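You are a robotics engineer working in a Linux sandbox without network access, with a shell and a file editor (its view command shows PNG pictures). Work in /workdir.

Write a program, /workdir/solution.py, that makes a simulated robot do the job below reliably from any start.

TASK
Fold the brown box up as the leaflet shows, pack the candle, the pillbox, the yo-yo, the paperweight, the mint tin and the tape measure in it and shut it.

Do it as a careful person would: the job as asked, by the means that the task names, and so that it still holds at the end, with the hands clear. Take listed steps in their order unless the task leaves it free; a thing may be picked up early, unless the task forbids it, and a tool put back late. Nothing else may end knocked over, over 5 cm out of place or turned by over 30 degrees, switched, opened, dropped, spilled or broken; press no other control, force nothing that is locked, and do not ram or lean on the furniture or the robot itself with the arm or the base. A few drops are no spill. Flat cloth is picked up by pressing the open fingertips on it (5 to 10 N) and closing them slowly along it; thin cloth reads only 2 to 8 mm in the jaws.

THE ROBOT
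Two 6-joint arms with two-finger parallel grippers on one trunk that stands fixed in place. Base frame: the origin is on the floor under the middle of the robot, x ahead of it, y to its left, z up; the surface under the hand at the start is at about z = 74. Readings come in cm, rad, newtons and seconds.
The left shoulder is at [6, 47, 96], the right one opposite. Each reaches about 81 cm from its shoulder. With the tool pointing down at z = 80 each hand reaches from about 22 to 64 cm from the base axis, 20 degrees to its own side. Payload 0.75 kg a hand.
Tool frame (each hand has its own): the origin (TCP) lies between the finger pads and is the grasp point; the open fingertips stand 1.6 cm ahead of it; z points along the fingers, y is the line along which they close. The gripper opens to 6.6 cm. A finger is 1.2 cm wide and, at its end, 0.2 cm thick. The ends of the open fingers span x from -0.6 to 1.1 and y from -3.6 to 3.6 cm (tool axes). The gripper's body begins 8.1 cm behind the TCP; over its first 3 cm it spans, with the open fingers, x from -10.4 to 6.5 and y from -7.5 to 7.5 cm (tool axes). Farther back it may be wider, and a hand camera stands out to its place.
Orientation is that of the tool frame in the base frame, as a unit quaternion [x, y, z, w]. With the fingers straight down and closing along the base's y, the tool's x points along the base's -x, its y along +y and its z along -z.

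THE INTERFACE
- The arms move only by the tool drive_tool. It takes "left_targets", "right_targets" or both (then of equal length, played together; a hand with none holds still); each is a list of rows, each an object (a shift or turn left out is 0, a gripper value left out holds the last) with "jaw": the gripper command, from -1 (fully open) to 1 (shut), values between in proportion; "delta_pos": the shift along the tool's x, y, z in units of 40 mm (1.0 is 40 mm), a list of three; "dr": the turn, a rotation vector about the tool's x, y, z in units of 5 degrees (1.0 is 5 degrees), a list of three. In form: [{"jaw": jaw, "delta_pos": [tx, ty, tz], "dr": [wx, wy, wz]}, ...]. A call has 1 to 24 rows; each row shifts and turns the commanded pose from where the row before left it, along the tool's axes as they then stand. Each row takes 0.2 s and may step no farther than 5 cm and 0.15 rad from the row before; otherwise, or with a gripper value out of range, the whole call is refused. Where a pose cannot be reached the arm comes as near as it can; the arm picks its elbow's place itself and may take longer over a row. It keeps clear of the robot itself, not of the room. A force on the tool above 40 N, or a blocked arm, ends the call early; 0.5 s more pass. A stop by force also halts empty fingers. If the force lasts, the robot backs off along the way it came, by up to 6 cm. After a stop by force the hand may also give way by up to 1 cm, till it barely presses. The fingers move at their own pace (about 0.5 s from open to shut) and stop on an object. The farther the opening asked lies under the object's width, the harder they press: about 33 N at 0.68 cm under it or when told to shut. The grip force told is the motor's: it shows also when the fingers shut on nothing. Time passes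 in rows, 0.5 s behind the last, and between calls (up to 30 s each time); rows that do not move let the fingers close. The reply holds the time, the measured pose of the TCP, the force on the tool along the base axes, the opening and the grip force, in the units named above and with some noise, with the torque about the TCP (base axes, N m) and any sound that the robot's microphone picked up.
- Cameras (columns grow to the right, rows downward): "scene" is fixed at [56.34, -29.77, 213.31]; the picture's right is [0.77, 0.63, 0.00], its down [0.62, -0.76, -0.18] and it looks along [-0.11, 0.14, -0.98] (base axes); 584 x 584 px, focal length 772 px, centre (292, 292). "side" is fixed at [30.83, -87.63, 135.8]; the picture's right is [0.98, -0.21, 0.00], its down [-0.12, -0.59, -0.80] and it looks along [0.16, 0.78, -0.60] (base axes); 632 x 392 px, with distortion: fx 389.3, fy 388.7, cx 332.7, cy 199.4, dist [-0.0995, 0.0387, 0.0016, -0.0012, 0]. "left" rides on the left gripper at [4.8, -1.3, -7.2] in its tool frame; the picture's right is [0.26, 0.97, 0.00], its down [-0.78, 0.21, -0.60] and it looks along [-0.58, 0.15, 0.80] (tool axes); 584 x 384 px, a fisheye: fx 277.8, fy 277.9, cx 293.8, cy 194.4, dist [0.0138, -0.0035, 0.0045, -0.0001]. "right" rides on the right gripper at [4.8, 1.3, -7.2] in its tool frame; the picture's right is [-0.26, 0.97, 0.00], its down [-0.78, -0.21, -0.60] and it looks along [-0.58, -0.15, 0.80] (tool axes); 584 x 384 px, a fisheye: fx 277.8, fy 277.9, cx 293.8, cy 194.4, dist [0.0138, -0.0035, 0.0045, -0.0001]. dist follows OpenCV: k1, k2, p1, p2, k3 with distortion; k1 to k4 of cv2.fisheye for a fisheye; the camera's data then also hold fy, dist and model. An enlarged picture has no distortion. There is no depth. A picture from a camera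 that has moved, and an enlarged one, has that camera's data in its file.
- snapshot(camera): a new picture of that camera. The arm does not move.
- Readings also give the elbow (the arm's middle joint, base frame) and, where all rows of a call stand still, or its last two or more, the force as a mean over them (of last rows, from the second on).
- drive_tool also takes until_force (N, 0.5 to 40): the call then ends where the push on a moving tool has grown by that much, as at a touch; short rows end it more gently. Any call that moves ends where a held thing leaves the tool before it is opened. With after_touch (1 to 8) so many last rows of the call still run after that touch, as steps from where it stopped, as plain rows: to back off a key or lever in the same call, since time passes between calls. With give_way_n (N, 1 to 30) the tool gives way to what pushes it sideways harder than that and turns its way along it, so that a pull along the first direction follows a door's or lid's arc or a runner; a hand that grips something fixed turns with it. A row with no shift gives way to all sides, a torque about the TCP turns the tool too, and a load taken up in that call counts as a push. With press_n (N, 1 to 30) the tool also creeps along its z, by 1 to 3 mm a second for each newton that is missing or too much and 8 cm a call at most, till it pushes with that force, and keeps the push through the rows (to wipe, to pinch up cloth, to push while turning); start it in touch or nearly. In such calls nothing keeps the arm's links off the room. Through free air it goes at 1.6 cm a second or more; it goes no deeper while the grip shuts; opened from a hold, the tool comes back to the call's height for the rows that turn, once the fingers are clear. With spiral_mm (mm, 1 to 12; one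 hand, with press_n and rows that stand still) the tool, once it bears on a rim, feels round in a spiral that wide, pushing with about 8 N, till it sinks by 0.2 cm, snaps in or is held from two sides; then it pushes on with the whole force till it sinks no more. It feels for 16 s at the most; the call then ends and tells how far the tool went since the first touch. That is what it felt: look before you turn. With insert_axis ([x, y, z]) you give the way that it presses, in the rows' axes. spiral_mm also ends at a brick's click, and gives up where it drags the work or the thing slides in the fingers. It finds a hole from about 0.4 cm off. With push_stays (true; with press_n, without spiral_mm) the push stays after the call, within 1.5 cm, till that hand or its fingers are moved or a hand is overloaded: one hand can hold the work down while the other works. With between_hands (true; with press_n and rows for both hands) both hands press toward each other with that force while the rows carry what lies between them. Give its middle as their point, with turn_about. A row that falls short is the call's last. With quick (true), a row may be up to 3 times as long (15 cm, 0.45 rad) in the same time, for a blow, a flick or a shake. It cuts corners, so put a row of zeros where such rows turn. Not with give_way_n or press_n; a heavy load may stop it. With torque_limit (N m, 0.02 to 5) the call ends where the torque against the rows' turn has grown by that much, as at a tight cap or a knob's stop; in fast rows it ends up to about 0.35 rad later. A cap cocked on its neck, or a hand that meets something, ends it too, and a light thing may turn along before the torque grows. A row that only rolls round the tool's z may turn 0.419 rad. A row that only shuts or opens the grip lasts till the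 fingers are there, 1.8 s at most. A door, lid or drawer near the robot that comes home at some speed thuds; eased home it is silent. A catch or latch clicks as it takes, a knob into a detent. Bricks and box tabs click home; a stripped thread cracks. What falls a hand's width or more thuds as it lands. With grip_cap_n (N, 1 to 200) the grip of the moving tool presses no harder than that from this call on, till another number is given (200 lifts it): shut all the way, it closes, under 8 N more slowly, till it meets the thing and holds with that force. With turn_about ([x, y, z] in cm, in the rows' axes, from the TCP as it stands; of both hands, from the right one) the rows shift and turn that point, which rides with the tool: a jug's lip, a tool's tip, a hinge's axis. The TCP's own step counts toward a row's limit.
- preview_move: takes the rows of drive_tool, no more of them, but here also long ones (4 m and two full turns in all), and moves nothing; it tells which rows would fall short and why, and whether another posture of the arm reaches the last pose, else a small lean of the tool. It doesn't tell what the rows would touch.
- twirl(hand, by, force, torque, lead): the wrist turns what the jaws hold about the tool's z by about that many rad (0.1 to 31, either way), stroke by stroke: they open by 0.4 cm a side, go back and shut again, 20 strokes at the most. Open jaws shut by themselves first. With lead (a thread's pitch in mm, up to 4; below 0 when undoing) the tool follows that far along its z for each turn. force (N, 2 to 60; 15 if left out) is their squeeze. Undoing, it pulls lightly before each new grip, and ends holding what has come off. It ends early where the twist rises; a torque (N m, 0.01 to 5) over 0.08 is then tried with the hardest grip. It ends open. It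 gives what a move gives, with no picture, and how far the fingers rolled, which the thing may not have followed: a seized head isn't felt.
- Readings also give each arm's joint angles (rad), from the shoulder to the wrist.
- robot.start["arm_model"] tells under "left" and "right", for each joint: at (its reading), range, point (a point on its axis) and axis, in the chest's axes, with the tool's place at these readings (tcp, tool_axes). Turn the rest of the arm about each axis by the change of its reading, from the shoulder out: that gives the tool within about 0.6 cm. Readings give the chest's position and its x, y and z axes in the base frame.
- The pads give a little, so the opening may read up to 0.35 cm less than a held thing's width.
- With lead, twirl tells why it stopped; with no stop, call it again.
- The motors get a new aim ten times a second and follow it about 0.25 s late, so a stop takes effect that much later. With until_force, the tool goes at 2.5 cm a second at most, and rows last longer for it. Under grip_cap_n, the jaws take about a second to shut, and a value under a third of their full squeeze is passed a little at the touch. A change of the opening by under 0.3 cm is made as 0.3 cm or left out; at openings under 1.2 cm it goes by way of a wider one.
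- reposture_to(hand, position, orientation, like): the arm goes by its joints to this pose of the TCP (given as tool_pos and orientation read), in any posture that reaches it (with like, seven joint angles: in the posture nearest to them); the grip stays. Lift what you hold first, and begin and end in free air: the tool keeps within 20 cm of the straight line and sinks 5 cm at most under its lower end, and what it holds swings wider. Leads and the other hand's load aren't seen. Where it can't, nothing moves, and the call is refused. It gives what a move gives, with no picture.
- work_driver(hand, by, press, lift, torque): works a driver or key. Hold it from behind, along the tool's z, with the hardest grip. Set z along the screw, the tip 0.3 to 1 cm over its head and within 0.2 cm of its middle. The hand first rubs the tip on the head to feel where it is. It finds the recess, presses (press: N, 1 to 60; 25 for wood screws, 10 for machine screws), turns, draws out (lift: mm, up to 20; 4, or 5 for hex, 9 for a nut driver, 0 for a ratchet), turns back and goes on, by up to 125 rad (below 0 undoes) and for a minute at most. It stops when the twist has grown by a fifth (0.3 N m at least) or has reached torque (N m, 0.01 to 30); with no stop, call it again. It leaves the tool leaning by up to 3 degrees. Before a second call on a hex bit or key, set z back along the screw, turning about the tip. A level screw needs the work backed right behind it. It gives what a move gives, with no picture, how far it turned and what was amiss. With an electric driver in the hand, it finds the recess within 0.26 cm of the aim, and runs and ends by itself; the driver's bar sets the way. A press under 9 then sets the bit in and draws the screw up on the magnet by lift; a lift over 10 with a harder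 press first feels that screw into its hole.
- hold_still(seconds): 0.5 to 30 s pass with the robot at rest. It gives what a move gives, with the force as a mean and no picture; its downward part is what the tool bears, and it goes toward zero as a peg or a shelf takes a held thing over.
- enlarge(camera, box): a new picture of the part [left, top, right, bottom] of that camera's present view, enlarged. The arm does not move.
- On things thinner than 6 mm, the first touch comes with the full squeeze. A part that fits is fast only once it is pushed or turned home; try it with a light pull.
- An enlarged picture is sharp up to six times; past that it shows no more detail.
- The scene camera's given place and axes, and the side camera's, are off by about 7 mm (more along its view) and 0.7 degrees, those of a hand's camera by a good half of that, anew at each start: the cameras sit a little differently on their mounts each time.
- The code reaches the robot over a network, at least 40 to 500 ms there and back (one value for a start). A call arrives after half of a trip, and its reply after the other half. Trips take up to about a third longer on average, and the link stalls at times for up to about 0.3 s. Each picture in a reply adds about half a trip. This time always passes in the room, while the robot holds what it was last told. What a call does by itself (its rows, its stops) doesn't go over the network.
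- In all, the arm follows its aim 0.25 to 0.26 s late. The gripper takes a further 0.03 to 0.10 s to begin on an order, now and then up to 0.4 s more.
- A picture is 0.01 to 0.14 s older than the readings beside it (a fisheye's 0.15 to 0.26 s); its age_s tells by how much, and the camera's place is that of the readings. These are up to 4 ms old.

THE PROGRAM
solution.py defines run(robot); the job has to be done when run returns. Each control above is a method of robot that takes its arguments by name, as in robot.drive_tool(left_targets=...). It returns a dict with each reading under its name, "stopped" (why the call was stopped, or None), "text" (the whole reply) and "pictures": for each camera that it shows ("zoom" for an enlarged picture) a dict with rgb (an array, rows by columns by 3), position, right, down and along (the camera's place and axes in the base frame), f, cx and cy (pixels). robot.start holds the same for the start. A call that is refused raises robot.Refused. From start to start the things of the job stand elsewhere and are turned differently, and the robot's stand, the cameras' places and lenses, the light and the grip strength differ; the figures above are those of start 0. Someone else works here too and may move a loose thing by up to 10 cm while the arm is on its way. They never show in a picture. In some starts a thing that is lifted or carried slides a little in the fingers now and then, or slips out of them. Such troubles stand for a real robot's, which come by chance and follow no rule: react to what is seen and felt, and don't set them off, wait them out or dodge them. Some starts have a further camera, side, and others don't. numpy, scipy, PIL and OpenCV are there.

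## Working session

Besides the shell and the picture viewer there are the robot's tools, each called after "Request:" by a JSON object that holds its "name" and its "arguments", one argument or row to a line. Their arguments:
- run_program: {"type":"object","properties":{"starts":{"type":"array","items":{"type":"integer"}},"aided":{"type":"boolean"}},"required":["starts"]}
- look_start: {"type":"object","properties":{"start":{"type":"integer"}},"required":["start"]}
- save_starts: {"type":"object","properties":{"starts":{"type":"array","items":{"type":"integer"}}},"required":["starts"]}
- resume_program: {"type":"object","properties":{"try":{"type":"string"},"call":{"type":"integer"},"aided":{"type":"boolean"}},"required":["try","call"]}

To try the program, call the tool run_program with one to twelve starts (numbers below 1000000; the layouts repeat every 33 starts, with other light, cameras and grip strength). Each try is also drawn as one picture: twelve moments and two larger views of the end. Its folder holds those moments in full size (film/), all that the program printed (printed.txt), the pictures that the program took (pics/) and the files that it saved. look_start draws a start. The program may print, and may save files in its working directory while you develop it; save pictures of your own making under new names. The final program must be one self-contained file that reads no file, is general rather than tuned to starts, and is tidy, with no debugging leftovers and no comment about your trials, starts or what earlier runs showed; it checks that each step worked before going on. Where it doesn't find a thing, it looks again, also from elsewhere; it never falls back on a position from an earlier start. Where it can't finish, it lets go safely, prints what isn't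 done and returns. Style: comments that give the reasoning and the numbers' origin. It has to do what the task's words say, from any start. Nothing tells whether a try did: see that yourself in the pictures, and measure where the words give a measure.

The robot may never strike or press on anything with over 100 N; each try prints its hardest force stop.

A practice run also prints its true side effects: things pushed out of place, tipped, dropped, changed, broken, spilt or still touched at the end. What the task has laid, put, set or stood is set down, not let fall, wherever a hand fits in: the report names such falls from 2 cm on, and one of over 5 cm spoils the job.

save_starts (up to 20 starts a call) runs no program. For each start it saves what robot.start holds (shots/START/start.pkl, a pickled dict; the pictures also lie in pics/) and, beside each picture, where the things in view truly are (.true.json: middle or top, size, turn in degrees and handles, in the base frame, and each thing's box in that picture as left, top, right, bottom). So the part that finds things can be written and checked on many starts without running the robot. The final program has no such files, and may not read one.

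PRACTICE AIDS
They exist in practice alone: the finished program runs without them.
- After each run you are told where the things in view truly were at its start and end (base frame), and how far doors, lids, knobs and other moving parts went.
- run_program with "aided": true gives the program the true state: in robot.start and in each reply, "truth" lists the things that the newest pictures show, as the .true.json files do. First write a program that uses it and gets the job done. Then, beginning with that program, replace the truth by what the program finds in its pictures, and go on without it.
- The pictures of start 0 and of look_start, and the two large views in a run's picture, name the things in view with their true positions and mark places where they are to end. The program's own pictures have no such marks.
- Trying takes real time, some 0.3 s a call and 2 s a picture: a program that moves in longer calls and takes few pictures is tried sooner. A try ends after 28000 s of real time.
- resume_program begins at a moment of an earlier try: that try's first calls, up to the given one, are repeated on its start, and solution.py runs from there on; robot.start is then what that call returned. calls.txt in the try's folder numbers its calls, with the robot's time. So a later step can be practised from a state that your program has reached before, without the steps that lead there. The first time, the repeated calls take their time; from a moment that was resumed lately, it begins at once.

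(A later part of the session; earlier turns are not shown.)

```bash
cd /workdir && wc -l s/*.py && cat s/i_job.py
```

```text
   226 s/a_geo.py
   256 s/b_arms.py
   188 s/c_box.py
   123 s/d_cam.py
   208 s/e_fit.py
   181 s/f_room.py
   690 s/g_steps.py
   455 s/h_pack.py
   278 s/i_job.py
  2605 total


# ------------------------------------------------------------------------------------------------- the job

# Calibration views in the blank's frame: fingertips (x, y, z), turn about the vertical, lean toward -y and +x.
VIEWS = {"right": [(-5, 0, 17, 0, 0, 0), (-3, -5, 11, -69, 0, 0), (3, 5, 10, -34, 23, 11), (1, -3, 10, 69, 17, -17),
                   (5, 7, 11, 126, -6, 23), (-5, 7, 9, 57, -17, 11), (-5, -10, 9, 11, 11, -23), (7, -5, 9, 137, 23, 0)],
         "left": [(-3, 21, 17, 0, 0, -11), (-1, 17, 11, -57, 11, -17), (1, 11, 11, -34, 23, -29),
                  (-3, 19, 10, -126, 17, -6), (-1, 9, 11, -92, 6, -34), (-7, 15, 10, 34, -6, -23),
                  (3, 19, 10, 69, 23, -17), (5, 17, 10, -137, 29, -17)]}


def view_poses(hand):
    return [hand_at(vec(x, y, z), -UP, Y, WIDE).turned(spin(np.radians([b, -a, 0])) @ turn(UP, heading), vec(x, y, z))
            for x, y, z, heading, a, b in VIEWS[hand]]


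def parking_places(hand, target):
    """Poses close to the shoulder and high over the table, from which the hand's camera looks at the target."""
    places = [shoulder(hand) + turn(UP, SIDE[hand] * heading) @ vec(out, 0, -4)
              for heading in range(-45, 76, 15) for out in (27, 33)]
    toward = [unit((target - tips) * (1, 1, 0)) for tips in places]
    return [hand_at(tips, way * sin(32) - UP * cos(32), np.cross(UP, way), WIDE) for tips, way in zip(places, toward)]


class Job:
    def __init__(self, robot):
        self.rig = Rig(robot)
        self.right, self.left = self.rig.arms
        self.arms = {arm.hand: arm for arm in self.rig.arms}
        self.whole = Camera(robot.start["pictures"]["scene"], self.rig.bodies())    # kept at its true pose
        self.given_R = self.whole.R
        self.box = Box((42, -15, TABLE), 0)
        self.room, self.overviews, self.sightings = None, [], []
        self.steps = [Fold("far side", 78, 66, 155), Fold("near side", 78, 66, 155),
                      Ear("near", "front"), Ear("near", "back"), Ear("far", "back"), Ear("far", "front"),
                      Fold("wall top", 24, 18, 58), RaiseFront(), RollFront(),
                      Fold("far wing", 85, 78, 172), Fold("near wing", 85, 78, 172), Fold("tuck", 63, 55, 128),
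                      BackEars(), RaiseBack(), Pack(), Shut()]

    def note(self, text):
        pass

    # ---- seeing

    def scene(self, points=None):
        """A scene picture at the camera's true pose: all of it, or enlarged round the points."""
        camera = self.rig.picture("scene", self.room, None if points is None else self.whole.frame_round(points))
        return camera.placed(self.whole.p, self.whole.R @ self.given_R.T @ camera.R)

    def hand_view(self, arm):
        camera = self.rig.picture(arm.hand, self.room)
        given = Pose(camera.p, camera.R)
        return camera.placed(*true_camera(arm.hand, arm.joints(), given, arm.zero, arm.mount)[:2]), given

    def surround(self, spare):
        edges = self.box.edges()[::8]
        return np.concatenate([edges + spare * k for k in (X, -X, Y, -Y)])

    def other(self, arm):
        return self.left if arm is self.right else self.right

    def park(self, arm, points, kept_free, watching=False):
        """Take a hand to where it hides none of the points and keeps out of the balls `kept_free`."""
        def cost(pose):
            q = arm.solve(pose)
            body, room = body_of(arm.hand, q), (self.room.ease if self.room else ease)(arm.hand, pose.p, pose.R)
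            blocked = gap_between(arm.sweep(pose), self.other(arm).body()) < 0
            return (30 * hidden_by(body, self.whole.p, points).mean() + 5 * (room < 0) + 20 * blocked
                    + max(10 - gap_between(body, kept_free), 0) + abs(q - arm.joints())[:3].sum() / 4
                    + watching * np.linalg.norm(pose.p - self.box.origin) / 40)

        place = min(parking_places(arm.hand, points.mean(0)), key=cost)
        if np.linalg.norm(place.p - arm.goal.p) > 1:
            arm.unload()
            arm.cap = 200
            arm.travel(place, self.headroom())

    def clear_view(self, points, watching=None):
        """Take the hands up and out of the scene camera's view of these points; one may be wanted to watch."""
        for arm in sorted(self.rig.arms, key=lambda k: k is watching):
            if arm is watching or not arm.is_up() or hidden_by(arm.body(), self.whole.p, points).any():
                self.park(arm, points, self.other(arm).body(), arm is watching)

    def travel(self, arm, pose):
        """Take a hand to `pose`; the other arm makes way unless it is at work."""
        other, sweep = self.other(arm), arm.sweep(pose)
        if other.is_up() and gap_between(sweep, other.body()) < 6:
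            self.park(other, self.surround(1), sweep)
        arm.unload()
        arm.cap = 200
        arm.travel(pose, self.headroom())

    def headroom(self):
        return max(self.box.edges()[:, 2].max() - TABLE + 4, 9)

    def look(self, hinges=()):
        """Find the box and the angles of its creases anew; `hinges` may have changed a lot."""
        for attempt in range(4):
            self.clear_view(self.surround(1 + 5 * attempt), self.right)
            if attempt:
                self.box = find_box(self.scene(), self.box, np.arange(-45, 46, 3))[0]
            fit = read_box(self.scene(self.surround(4)), self.hand_view(self.right)[0], self.box, hinges)
            if fit.share > 0.6 and fit.camera.shows(fit.camera.project(fit.box.edges())).mean() > 0.9:
                self.box = fit.box
                return
        raise Unfinished("the box is not to be seen")

    def box_has_moved(self):
        """Check, past the arms, whether somebody has moved the box while they were on their way."""
        fit = place_box(self.scene(self.surround(10)), self.box)
        moved = fit.share > 0.5 and np.linalg.norm(fit.box.edges() - self.box.edges(), axis=1).mean() > 0.6
        if moved:
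            self.box = fit.box
        return moved

    def glance(self):
        if self.box_has_moved():
            raise Snag("the box has moved")

    def support(self, point):
        """Height of the surface that a thing stands on there."""
        if self.box.holds(point):
            return TABLE + CARD
        return TABLE + BOARD_TOP * (self.room.grid.look_up(self.room.off_board, point) < 0)

    def open_to_search(self, view, things):
        """The cells of a view that lie on the table, clear of the baskets and of the things that are found."""
        points = view.grid.points(TABLE + THING_TOP + 1)
        apart = [np.linalg.norm((points - thing.foot)[..., :2], axis=-1) > 2.4 for thing in things.values()]
        return np.logical_and.reduce(apart + [self.room.clearance(points) > 1, self.room.support(points) > 0])

    def find_things(self):
        """The things by name. Those that the first picture misses are sought farther, then from the hands,
        and at last as having fallen over."""
        floor = self.box.point(np.array([(x, y, 0) for x in (-10, 10) for y in (-9, 9)]))
        places = np.r_[floor[:, :2], self.room.grid.xy[self.room.off_board < 0]]
        things, views, missing = {}, [], KINDS
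        for spare, arm in ((5, None), (16, None), (16, self.left), (16, self.right)):
            low, high = places.min(0) - spare, places.max(0) + spare
            region = Grid(low + 4, high - 2, 3).points(TABLE + 2).reshape(-1, 3)
            self.clear_view(region, arm)
            views.append(TopView(self.hand_view(arm)[0] if arm else self.scene(region), low, high, TABLE + 2.6))
            things.update(views[-1].find(missing, self.open_to_search(views[-1], things), self.support))
            missing = [kind for kind in KINDS if kind.name not in things]
            if not missing:
                break
        for kind in missing:
            foot = views[1].find_fallen(kind, self.open_to_search(views[1], things), self.support)[0].foot
            near = Grid(foot[:2] - 6, foot[:2] + 6, 2).points(TABLE + 2).reshape(-1, 3)
            self.clear_view(near)
            view = TopView(self.scene(near), foot[:2] - 7, foot[:2] + 7, TABLE + 2.6)
            thing, score = view.find_fallen(kind, self.open_to_search(view, things), self.support)
            self.note(f"lift fallen {kind.name} {thing[1:]} {thing.kind.width} {score:.2f}")
            if score > 0.6:        # the things score 0.85 or more, stray edges up to 0.55
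                things[kind.name] = thing
        return things

    def survey(self):
        """Find the blank, and from its outline the true pose of the scene camera."""
        for attempt in range(4):
            self.overviews.append(self.scene() if attempt else self.whole)
            self.box, score = find_box(self.overviews[-1], self.box, np.arange(-180, 180, 3))
            self.clear_view(self.surround(3) if score > 1 else Grid((25, -55), (60, 25), 5).points(TABLE).reshape(-1, 3))
            self.overviews.append(self.scene())
            self.box = find_box(self.overviews[-1], self.box, np.arange(-180, 180, 3))[0]
            camera = self.scene(self.surround(4))
            fit = fit_edges(camera, self.box, (16, 10, 6, 4, 3, 2, 2), box_play=(2, 3), camera_play=(1.0, 0.7))
            if fit.share > 0.7:
                self.box = fit.box
                self.whole = self.whole.placed(fit.camera.p, fit.camera.R @ camera.R.T @ self.whole.R)
                self.blank = self.box
                self.map_room()
                return
        raise Unfinished("the blank is not to be seen")

    def map_room(self):
        self.room = Room([camera.placed(self.whole.p, self.whole.R) for camera in self.overviews], self.blank)

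    def calibrate(self, arm):
        """Look at the blank from many sides to learn where the hand truly is."""
        views = view_poses(arm.hand)
        for k in range(2 * len(views)):
            seen = sum(sighting.hand == arm.hand for sighting in self.sightings)
            if k >= len(views) and seen >= 6:
                break
            pose = eased(arm.hand, self.world(views[k % len(views)].shifted(3 * UP * (k // len(views)))), spare=1)
            if self.room.ease(arm.hand, pose.p, pose.R) < 0:
                continue
            self.travel(arm, pose)
            arm.settle(0.1, 1)
            camera, given = self.hand_view(arm)
            if self.box_has_moved():
                self.look()
                continue
            fit = fit_edges(camera, self.box, (40, 30, 20, 14, 9, 6, 4, 3, 3), camera_play=(1, 4))
            if fit.count >= 40 and fit.share > 0.75:
                self.sightings.append(sighting_of(arm.hand, arm.joints(), given, fit))
                self.put_right(calibrate(self.rig.arms, self.sightings, self.box.origin))
        if sum(sighting.hand == arm.hand for sighting in self.sightings) < 4:
            raise Unfinished(f"the {arm.hand} hand's camera does not find the blank")

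    def put_right(self, change):
        self.sightings = [seen._replace(found=change(seen.found)) for seen in self.sightings]
        self.whole = self.whole.placed(*change(Pose(self.whole.p, self.whole.R))[:2])
        self.box, self.blank = (box.put(change(Pose(box.origin, box.R))) for box in (self.box, self.blank))

    # ---- working

    def world(self, pose):
        return self.box.world(pose)

    def way(self, need):
        return best_way(self.room, self.box, need)

    def hover(self, arm, pose, rise=7.0, glance=True):
        """Bring a hand over a pose of the box frame."""
        self.travel(arm, eased(arm.hand, self.world(pose).shifted(rise * UP), spare=-0.25))
        if glance:
            self.glance()

    def attempt(self, work, hinges=()):
        try:
            work()
        except Snag as snag:
            print(f"Stopped ({snag}); looking again.")
            for arm in self.rig.arms:
                self.room.caution += 1.0 * (not arm.in_step)
                arm.back_off()
        self.look(hinges)

    def make_room(self, needs, later):
        for _ in range(3):
            carry = Carry(self.box)
            place = better_place(self.room, self.box, needs, later, carry)
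            if place is None:
                return
            self.attempt(lambda: carry.run(self, place))

    def work_through(self, step, later):
        self.room.caution = 0.0
        for _ in range(step.tries):
            if step.done(self):
                return
            self.make_room(step.needs(self.box), [need for other in later for need in other.needs(self.box)])
            self.attempt(lambda: step.run(self), step.hinges)
        if not (step.done(self) or step.will_do(self)):
            raise Unfinished(f"{step.name} does not take")

    def prepare(self):
        self.survey()
        self.calibrate(self.right)
        self.look()
        sides = self.steps[:2]
        # The left hand is calibrated about where it will work, over the blank's front.
        self.make_room([Need("left", {0: [hand_at(vec(-2, 14, 3), -UP, Y)]})],
                       [need for step in sides for need in step.needs(self.box)])
        self.calibrate(self.left)
        self.map_room()
        self.look()
        # The handier side goes first; once it stands, the blank is easily carried by it.
        here = place_of(self.room, self.box)
        self.steps[:2] = sorted(sides, key=lambda step: -min(here.suit(step.needs(self.box))[0], 1.5))

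    def run(self):
        try:
            self.prepare()
            while self.steps:
                self.work_through(self.steps[0], self.steps[1:3])
                self.steps.pop(0)
        except (Unfinished, Snag, self.rig.robot.Refused) as trouble:
            print(f"Giving up: {trouble}. Not done: {', '.join(step.name for step in self.steps)}.")
            for arm in self.rig.arms:
                arm.back_off()


def run(robot):
    Job(robot).run()
```

```bash
cd /workdir && cat s/e_fit.py && cat w/t24.py
```

```text
# ------------------------------------------------------------------------------- fitting the box to pictures

class Lines:
    """The lines of the box that a camera should see, and how strongly its picture shows them."""

    def __init__(self, camera, box, panels=None):
        points, along = box.lines()
        wanted = np.tile((EDGE_HINGE == 0) | (box.edge_angles() > 25), 2)
        if panels is not None:
            wanted &= np.tile(np.isin(EDGE_PANEL, panels), 2)
        index = np.flatnonzero(wanted & ~camera.misses(points))
        sight = points[index] - camera.p
        index = index[box.cast(camera.p, unit(sight))[0] > np.linalg.norm(sight, axis=1) - 0.1]
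        pixels = camera.project(points[index])
        tangent = unit(camera.project(points[index] + 0.02 * along[index]) - pixels + 1e-9)
        normal = tangent[:, ::-1] * (1, -1)
        # Card on one side only makes an outline, known by its colour; any other line is a change of shade.
        card = box.cast(camera.p, camera.rays(pixels[:, None] + normal[:, None] * vec(-2.5, -0.4, 0.4, 2.5)[:, None]))[1] >= 0
        polarity = card[:, 1].astype(int) - card[:, 2]
        keep = np.where(polarity == 0, card[:, 0] & card[:, 3], (card[:, 0] != card[:, 3]) & camera.on_table(pixels))
        self.camera, self.index, self.polarity = camera, index[keep], polarity[keep]
        self.pixels, self.tangent, self.normal = pixels[keep], tangent[keep], normal[keep]
        self.panel = EDGE_PANEL[self.index % len(EDGE_PANEL)]

    def strength(self, radius):
        """Offsets across the lines, and at each of them the step in the picture; 1 is a clear edge."""
        offsets = np.arange(-radius - 1.5, radius + 1.6, 0.5)
        if not len(self.index):
            return offsets[3:-3], np.zeros((0, len(offsets) - 6))
        across = self.pixels[:, None] + self.normal[:, None] * offsets[:, None]
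        profile = np.mean([sample(self.camera.features, across + k * self.tangent[:, None], np.nan)
                           for k in (-1.5, 0, 1.5)], 0)
        step = np.nan_to_num(profile[:, :-6] - profile[:, 6:])
        polarity = self.polarity[:, None]
        return offsets[3:-3], np.where(polarity, polarity * step[..., 0] / 0.3, abs(step[..., 1]) / 0.25)

    def nearest(self, radius):
        """For each line the offset of the nearest clear edge, and whether there is one."""
        offsets, strength = self.strength(radius)
        best = (np.minimum(strength, 0.8) * np.exp(-0.5 * (offsets / radius) ** 2) + 0.1 * strength).argmax(1)
        peak = strength[np.arange(len(best)), best]
        weights = np.clip(strength - peak[:, None] / 2, 0, None) * (abs(offsets - offsets[best][:, None]) <= 2)
        return (weights * offsets).sum(1) / (weights.sum(1) + 1e-9), peak > 0.35

    def support(self, radius=1.5):
        """How well each line is borne out, from 0 to 1."""
        return np.clip(self.strength(radius)[1].max(1), 0, 1)

    def score(self):
        """Lines that lie on edges count for the shape, the more the closer; the others count against it."""
        offsets, strength = self.strength(3)
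        close = (np.clip(strength, 0, 1) * np.exp(-0.5 * (offsets / 2.5) ** 2)).max(1) + 0.1 * np.tanh(strength[:, 6])
        return ((close - 0.4) * np.where(self.polarity, 1.0, 0.4)).sum()


class Fit(NamedTuple):
    box: Box
    camera: Camera
    count: int              # outline samples in view
    share: float            # of them, those that the picture bears out
    certainty: np.ndarray   # inverse covariance of the camera's shift and turn


def fit_edges(camera, box, radii, box_play=(0, 0), camera_play=(0, 0)):
    """Adjust box and camera till the model's lines lie on the picture's edges.

    Edges are sought within each of `radii` pixels in turn. A play is how far place (cm) and turn (degrees)
    may be off; 0 holds them fixed."""
    play = np.r_[[camera_play[0]] * 3, [np.radians(camera_play[1])] * 3, [box_play[0]] * 2, box_play[1]]
    free = np.flatnonzero(play)

    def state(x):
        return (camera.placed(camera.p + x[:3], spin(x[3:6]) @ camera.R),
                box.moved(box.origin + vec(*x[6:8], 0), box.yaw + x[8]))

    def across(x, lines):
        seen_by, shape = state(x)
        return (seen_by.project(shape.lines()[0][lines.index]) * lines.normal).sum(1)

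    x, certainty = np.zeros(len(play)), np.eye(len(free))
    for radius in radii:
        lines = Lines(*state(x))
        offset, found = lines.nearest(radius)
        trust = found * np.where(lines.polarity, 1.0, 0.5 if radius < 5 else 0.0)
        here = across(x, lines)
        slope = np.array([across(x + 0.001 * k, lines) - here for k in np.diag(play)[free]]).T / 0.001
        step, spread = np.zeros(len(free)), max(0.5, radius / 5)
        for _ in range(4):
            # Neighbouring samples err alike, so about six of them count as one.
            weight = trust / (spread ** 2 + (slope @ step - offset) ** 2) / 6
            certainty = slope.T @ (slope * weight[:, None]) + np.eye(len(free))
            step = np.linalg.solve(certainty, slope.T @ (weight * offset) - x[free] / play[free])
        x[free] += step * play[free]
    lines = Lines(*state(x))
    borne = lines.support(1.0)[lines.polarity != 0] > 0.45
    return Fit(*state(x)[::-1], len(borne), borne.sum() / max(len(borne), 1),
               (certainty / np.outer(play[free], play[free]))[:6, :6])


def carried_by(hinge):
    """The panels that turn with this hinge."""
    family = [hinge]
    for name in HINGES:
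        if PANELS[name].parent in family:
            family.append(name)
    return [NAMES.index(name) for name in family]


def likeliest(cameras, shapes, hinge):
    """Of several shapes that differ in what a hinge carries, the one whose lines the pictures show best."""
    # An unfolded ear lies in line with a wall's outline; unless that counts too, the ear takes the credit for it.
    panels = carried_by("floor" if hinge.endswith(" ear") else hinge)
    return max(shapes, key=lambda shape: sum(Lines(camera, shape, panels).score() for camera in cameras))


def shapes_of(box, hinge):
    """The shapes to choose from when a hinge may stand anywhere."""
    if hinge == "front wall":
        # The strip bends at its top crease first, and at the inner one when that is square. Unless it is
        # rolled round the ears, it springs well back from upright.
        return [box.folded({hinge: wall, "wall top": min(bend, 88), "inner wall": max(bend - 88, 0)})
                for wall in range(0, 73, 6) for bend in range(0, 133, 12)] + [box.folded(ROLLED)]
    if hinge == "back wall":
        lids = range(0, 94, 6) if box.angles["lid"] > 4 else (0,)       # an unbroken crease stays flat
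        return [box.folded({hinge: wall, "lid": lid}) for wall in range(0, 94, 3) for lid in lids if lid < wall + 10]
    # A crease that was bent well never lies flat again.
    return [box.folded({hinge: angle}) for angle in range(0, 112, 3) if angle > 0.5 * box.angles[hinge] - 15]


def place_box(scene, box):
    """The box's place in a scene picture, given about how it is folded and turned."""
    return fit_edges(scene, find_box(scene, box, np.arange(-12, 13, 3))[0], (14, 9, 6, 4, 3), box_play=(1.5, 3))


def read_box(scene, slant, box, hinges):
    """The box's place and folds, starting from what they were; `hinges` may have changed a lot.

    From above, a flap that lies flat looks like one that is raised by 25 degrees; the hand camera's slanting
    view tells them apart."""
    def cameras():
        return scene, fit_edges(slant, box, (6, 4, 3), camera_play=(0.25, 0.5)).camera

    box = place_box(scene, box).box
    for _ in range(2 * bool(hinges)):       # a wrong shape is misplaced, and a misplaced box is misread
        for hinge in hinges:
            box = likeliest(cameras(), shapes_of(box, hinge), hinge)
        box = fit_edges(scene, box, (9, 6, 4, 3), box_play=(1, 2)).box
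    if "back wall" in hinges and box.angles["lid"] > 60:
        for _ in range(2):      # the slanting view is set anew by the first choice
            box = likeliest(cameras(), [box] + [box.folded({**TUCKED, "lid": k}) for k in range(76, 93, 4)], "floor")
    both = cameras()
    for changes in ((0, 4, -4, 8, -8, 12, -12), (0, 1.5, -1.5)):    # a crease's friction lets it rest so far apart
        for hinge in box.loose_hinges():
            box = likeliest(both, [box.folded({hinge: box.angles[hinge] + k}) for k in changes], hinge)
    return fit_edges(scene, box, (3, 2, 2), box_play=(0.5, 1))


# --------------------------------------------------------------------------------------------- calibration

class Sighting(NamedTuple):
    """A hand camera's pose as the readings give it, and as found from the blank's outline."""
    hand: str
    q: np.ndarray
    given: Pose
    found: Pose
    weight: np.ndarray


def true_camera(hand, q, given, zero, mount):
    read, true = forward(hand, q), forward(hand, q + zero)
    return Pose(true.p + true.R @ (read.R.T @ (given.p - read.p) + mount[:3]),
                true.R @ spin(mount[3:]) @ read.R.T @ given.R)


def sighting_of(hand, q, given, fit):
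    # The gears' backlash adds about 0.06 cm and 0.004 rad to what the picture leaves open.
    covariance = np.linalg.inv(fit.certainty) + np.diag([0.06 ** 2] * 3 + [0.004 ** 2] * 3)
    return Sighting(hand, q, given, Pose(fit.camera.p, fit.camera.R), np.linalg.cholesky(np.linalg.inv(covariance)).T)


def calibrate(arms, sightings, pivot):
    """Find the joints' zero errors and the cameras' mounts that explain the sightings.

    The blank's place is known from the scene camera only, so all that was found from it may be off by a shift
    and a turn on the table; the function that puts this right is returned."""
    # How far each may be off: arm joints, wrist joints, the mount's place and turn; then that shift and turn.
    play = np.r_[np.tile(np.repeat([0.015, 0.04, 0.6, 0.01], 3), 2), 2, 2, 2]
    first = {arm.hand: 12 * k for k, arm in enumerate(arms)}

    def put_right(pose, x):
        return pose.turned(turn(UP, x[26]), pivot).shifted(vec(*x[24:26], 0))

    def errors(scaled):
        x, gaps = scaled * play, [scaled]
        for seen in sightings:
            model = true_camera(seen.hand, seen.q, seen.given, *x[first[seen.hand]:][:12].reshape(2, 6))
            found = put_right(seen.found, x)
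            gaps.append(seen.weight @ np.r_[model.p - found.p, rotation_vector(model.R @ found.R.T)])
        return np.concatenate(gaps)

    guess = np.r_[np.ravel([(arm.zero, arm.mount) for arm in arms]), 0, 0, 0]
    best = least_squares(errors, guess / play, loss="soft_l1", f_scale=2, ftol=1e-3).x * play
    for arm in arms:
        arm.zero, arm.mount = best[first[arm.hand]:][:12].reshape(2, 6)
        arm.stand()
    return lambda pose: put_right(pose, best)
exec(open('/workdir/w/t22.py').read().split("if __name__")[0])
ims=[]
for f in sorted(glob.glob('/workdir/runs/0[78]*/d*_glance.pkl')):
    if f<'/workdir/runs/079': continue
    d=rec(f); i=int(f.split('/d')[-1][:3]); prev=[g for g in sorted(glob.glob(f.split('/d')[0]+'/d*_look.pkl')) if g<f][-1]; p=rec(prev); b0=p['b']
    mv=vec(*d['truth']['brown box']['centre'])-p['truth']['brown box']['centre']
    f1=place_box(d['c'],b0); f0=fit_edges(d['c'],b0,(4,3),box_play=(.5,1))
    print(f[14:],'true',mv[:2],'new',(f1.box.origin-b0.origin)[:2],f1.count,round(f1.share,2),round(Lines(d['c'],f1.box).score()),'old',(f0.box.origin-b0.origin)[:2],f0.count,round(f0.share,2),round(Lines(d['c'],f0.box).score()))
    if '082' in f: ims.append(cv2.resize(draw(d['c'],f1.box),(500,500)))
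cv2.imwrite('w/m.png',np.hstack(ims))
```

```bash
cd /workdir && cp -r s w/s_bak15a && cat w/ed.py && python3 w/t24.py 2>&1 | tail -30; cat s/f_room.py
```

```text
def sub(path,a,b):
    path='/workdir/'+path; s=open(path).read(); assert s.count(a)==1,(path,a,s.count(a)); open(path,'w').write(s.replace(a,b))
def cut(path,a,b,new):
    path='/workdir/'+path; s=open(path).read(); assert s.count(a)==1,(a,s.count(a)); i=s.index(a); j=s.index(b,i) if b else len(s); open(path,'w').write(s[:i]+new+s[j:])
079_start10/d044_glance.pkl true [0. 0.] new [  3.73 -21.46] 57 0.6 36 old [ 0.07 -0.  ] 105 0.73 96
079_start9/d081_glance.pkl true [0. 0.] new [  2.92 -18.01] 49 0.51 17 old [-0.    0.05] 79 0.85 81
079_start9/d082_glance.pkl true [0. 0.] new [ 0.   -0.03] 121 0.61 93 old [-0.06  0.01] 122 0.63 98
079_start9/d083_glance.pkl true [0. 0.] new [  2.85 -18.01] 51 0.49 17 old [-0.01  0.05] 79 0.84 81
082_start12/d021_glance.pkl true [0. 0.] new [ 0.02 -1.44] 160 0.62 73 old [-0.05 -0.05] 157 0.96 183
082_start12/d022_glance.pkl true [0. 0.] new [ 0.01 -1.19] 159 0.6 93 old [-0.05 -0.03] 154 0.95 187
082_start12/d023_glance.pkl true [0. 0.] new [-0.   -1.21] 162 0.63 91 old [-0.03 -0.04] 160 0.96 189


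# ------------------------------------------------------------------------------------------ the table's map

CARD_WARMTH = 0.46      # how much warmer card is than the grey table, under any light
BOARD_TOP, THING_TOP, BASKET_TOP = 0.9, 3.6, 7.6       # heights over the table


def neutral_of(view, seen):
    """Warmth and lightness of the table, the commonest bright and colourless surface in a view."""
    warm, light = warmth(view)[seen], lightness(view)[seen]
    plain = (abs(warm) < 0.25) & (light > np.percentile(light, 35))
    counts, edges = np.histogram(warm[plain], 25, (-0.25, 0.25))
    common = plain & (abs(warm - edges[counts.argmax()] - 0.01) < 0.03)
    return np.median(warm[common]), np.median(light[common])


def find_box(camera, box, turns):
    """Slide the box's silhouette over the card-coloured parts of the table, turned by each of `turns`."""
    grid = Grid((0, -90), (90, 45), 0.5)
    view, seen = grid.view(camera, TABLE), ~camera.misses(grid.points(TABLE))
    neutral, table_light = neutral_of(view, seen)
    card = np.clip((warmth(view) - neutral) / CARD_WARMTH * 2 - 1, -1, 1)
    card[~seen | ((card < 0) & (lightness(view) < table_light - 0.7))] = 0      # the robot hides what lies there
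    patch = Grid(box.origin[:2] - 40, box.origin[:2] + 40.1, grid.cell)
    shape = box.cast(camera.p, unit(patch.points(TABLE) - camera.p))[1] >= 0
    rim = morph(shape, cv2.MORPH_DILATE, 4) & ~shape
    # The rim weighs as much as the shape, so a stretch of wooden floor scores nothing.
    template = (shape / shape.sum() - rim / rim.sum()).astype(np.float32)
    best = (-np.inf,)
    for angle in turns:
        turned = cv2.warpAffine(template, cv2.getRotationMatrix2D((80, 80), -float(angle), 1), (161, 161))
        score = cv2.filter2D(card.astype(np.float32), -1, turned, borderType=cv2.BORDER_CONSTANT)
        cell = np.unravel_index(score.argmax(), score.shape)
        best = max(best, (score[cell], *grid.xy[cell], angle))
    score, x, y, angle = best
    return box.moved((x, y, TABLE), (box.yaw + angle + 180) % 360 - 180), score


def parts_of(mask):
    """The connected parts of a mask, largest first."""
    count, labels, stats, _ = cv2.connectedComponentsWithStats(mask.astype(np.uint8))
    return [labels == k for k in sorted(range(1, count), key=lambda k: -stats[k, cv2.CC_STAT_AREA])]


def filled(shape, corners):
    return cv2.fillPoly(np.zeros(shape, np.uint8), [np.round(corners).astype(np.int32)], 1) > 0


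def points_of(mask):
    return cv2.findNonZero(mask.astype(np.uint8))


class Room:
    """Where the table ends and how high the things on it stand."""
    LEVELS = vec(0, 1.6, 4.2, 6.2, 8.3, 11, 15, 20)

    def __init__(self, cameras, blank):
        """The pictures differ in where the arms stand; the brightest of them shows each spot."""
        self.caution = 0.0      # room that is asked on top, after a move was refused
        grid = self.grid = Grid((5, -85), (90, 65), 0.4)
        views = np.array([grid.view(camera, TABLE) for camera in cameras])
        behind = np.array([camera.misses(grid.points(TABLE)) for camera in cameras])
        brightest = (np.array([blur(lightness(view), 2) for view in views]) - 9 * behind).argmax(0)
        view, seen = np.take_along_axis(views, brightest[None, ..., None], 0)[0], ~behind.all(0)
        self.neutral, self.light = neutral_of(view, seen)
        warm, light = blur(warmth(view), 1) - self.neutral, lightness(view) - self.light
        on_blank = morph(panel_under(blank.local(grid.points(TABLE))[..., :2]) >= 0, cv2.MORPH_DILATE, 5)

        blue = parts_of(morph(seen & (warm < -0.25), cv2.MORPH_CLOSE, 1))
        if not blue:
            raise Unfinished("the board is not in view")
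        board = filled(seen.shape, cv2.boxPoints(cv2.minAreaRect(points_of(blue[0]))))
        self.off_board = grid.distance_to(board)
        open_ground = morph(seen, cv2.MORPH_ERODE, 2) & ~on_blank & (self.off_board > 1.5)

        # The table's near edge is the line that best parts its grey from the wooden floor and the robot's stand.
        near = open_ground & (abs(grid.xy[..., 1]) < 45) & (grid.xy[..., 0] < 55)
        votes, lines = np.where((abs(warm) < 0.12) & (light > -0.45), 1, -1)[near], []
        for heading in range(-70, 71, 2):
            inward = vec(cos(heading), sin(heading))
            below, marks = np.histogram(grid.xy[near] @ inward, np.arange(0, 40, grid.cell), weights=votes)
            lines.append((np.cumsum(below).min() + votes[grid.xy[near] @ inward < 0].sum(),
                          marks[np.cumsum(below).argmin() + 1], *inward))
        self.edge = vec(*min(lines)[1:])

        # Leaflet and baskets are cream-coloured, a little warmer than the table even where that is shaded.
        standing = open_ground & (abs(warm) > 0.055) & (self.support(grid.xy) > 2)
        self.height = np.select([self.off_board < -1.8, board], [THING_TOP, BOARD_TOP], 0.0)
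        brown = morph(warm > 0.2, cv2.MORPH_OPEN, 2)
        for part in parts_of(morph(morph(standing, cv2.MORPH_OPEN, 1), cv2.MORPH_CLOSE, 2)):
            if part.sum() * grid.cell ** 2 > 25:
                part = filled(part.shape, cv2.convexHull(points_of(part)))
                if len(parts_of(part & brown)) > 4:
                    # The leaflet, known by its many drawings, leans back: it rises by 1.3 cm a cm at most.
                    self.height[part] = (1 + 1.3 * grid.cell * np.cumsum(part, axis=1))[part]
                else:
                    self.height[morph(part, cv2.MORPH_DILATE, 3)] = BASKET_TOP
        self.clear = np.array([grid.distance_to(self.height > max(level - 0.6, 0)) for level in self.LEVELS])

    def support(self, points):
        """How far inside the table's edge the points lie."""
        return points[..., :2] @ self.edge[1:] - self.edge[0]

    def clearance(self, points):
        """Level distance from each point to the nearest thing that stands as high."""
        level = np.clip(np.searchsorted(self.LEVELS, points[..., 2] - TABLE, "right") - 1, 0, None)
        cells = np.clip(np.round(self.grid.cells(points)), 0, vec(*self.height.shape[::-1]) - 1).astype(int)
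        return self.clear[level, cells[..., 1], cells[..., 0]]

    def ease(self, hand, p, R):
        return np.minimum(ease(hand, p, R), self.clearance(outline_of(p, R)).min(-1) - 0.8) - self.caution


class Need(NamedTuple):
    """What a step asks of one arm: any one of the ways, each a few key poses in the box frame."""
    hand: str
    ways: dict


class Places:
    """Many places for the box, judged all at once."""

    def __init__(self, room, origins, yaws):
        self.room, self.origins, self.yaws = room, origins, yaws
        self.R = turn(UP, yaws)

    def points(self, local):
        return self.origins[:, None] + local @ np.swapaxes(self.R, 1, 2)

    def only(self, chosen):
        return Places(self.room, self.origins[chosen], self.yaws[chosen])

    def footing(self, box):
        """Room round the box; its floor and side walls have to lie on the table."""
        clear = self.room.clearance(self.points(box.local(box.edges()[::4]))).min(1) - 0.6
        reach = HALF_WIDTH + (4.2 if box.angles["near side"] < 50 else 0)
        feet = [(-reach, 0, 0)] + [(-9, y, 0) for y in (-8, 8)] + [(-7, -26, 0)]
        return np.minimum(clear, self.room.support(self.points(np.array(feet))).min(1))

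    def ease(self, hand, poses):
        p, R = self.points(np.array([pose.p for pose in poses])), self.R[:, None] @ np.array([pose.R for pose in poses])
        return np.fmin(self.room.ease(hand, p, R).min(1), wrist_ease(inverse(hand, p, R)))

    def suit(self, needs):
        worst = np.full(len(self.yaws), 9.0)
        for need in needs:
            worst = np.minimum(worst, np.max([self.ease(need.hand, poses) for poses in need.ways.values()], 0))
        return worst


def place_of(room, box):
    return Places(room, box.origin[None], vec(box.yaw))


def best_way(room, box, need):
    """The first way that has room enough, or else the roomiest."""
    here = place_of(room, box)
    return max(need.ways, key=lambda way: min(here.ease(need.hand, need.ways[way])[0], 0.5))


def better_place(room, box, needs, later, carry):
    """Where to move the box for `needs`, with an eye on `later`; None if it is as well off where it is."""
    here = place_of(room, box)
    now = min(here.suit(needs)[0], here.footing(box)[0] + 1)
    if now >= 0:
        return None
    yaws = np.arange(-60, 36, 4.0) if carry.turns else box.yaw
    x, y, yaw = (k.ravel() for k in np.meshgrid(np.arange(26, 50.0), np.arange(-38, -4.0), yaws))
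    places = Places(room, np.c_[x, y, np.full_like(x, TABLE)], yaw)
    least = min(here.footing(box)[0], 0.3) - 0.3
    for share in (1, 0.75, 0.5, 0.25):      # the way there has to be as free as the place itself
        on_the_way = Places(room, box.origin + (places.origins - box.origin) * share,
                            box.yaw + (places.yaws - box.yaw) * share)
        places = places.only(on_the_way.footing(box) >= least)
        if not len(places.yaws):
            return None
    suit = np.minimum(places.suit(needs + [carry.need]), places.footing(box) + 1)
    trip = np.linalg.norm(places.origins - box.origin, axis=1) + abs(places.yaws - box.yaw) / 4
    best = np.argmax(np.minimum(suit, 1.5) + 0.3 * np.clip(places.suit(later), -4, 1) - 0.02 * trip)
    return box.moved(places.origins[best], places.yaws[best]) if suit[best] > now + 0.3 else None
```

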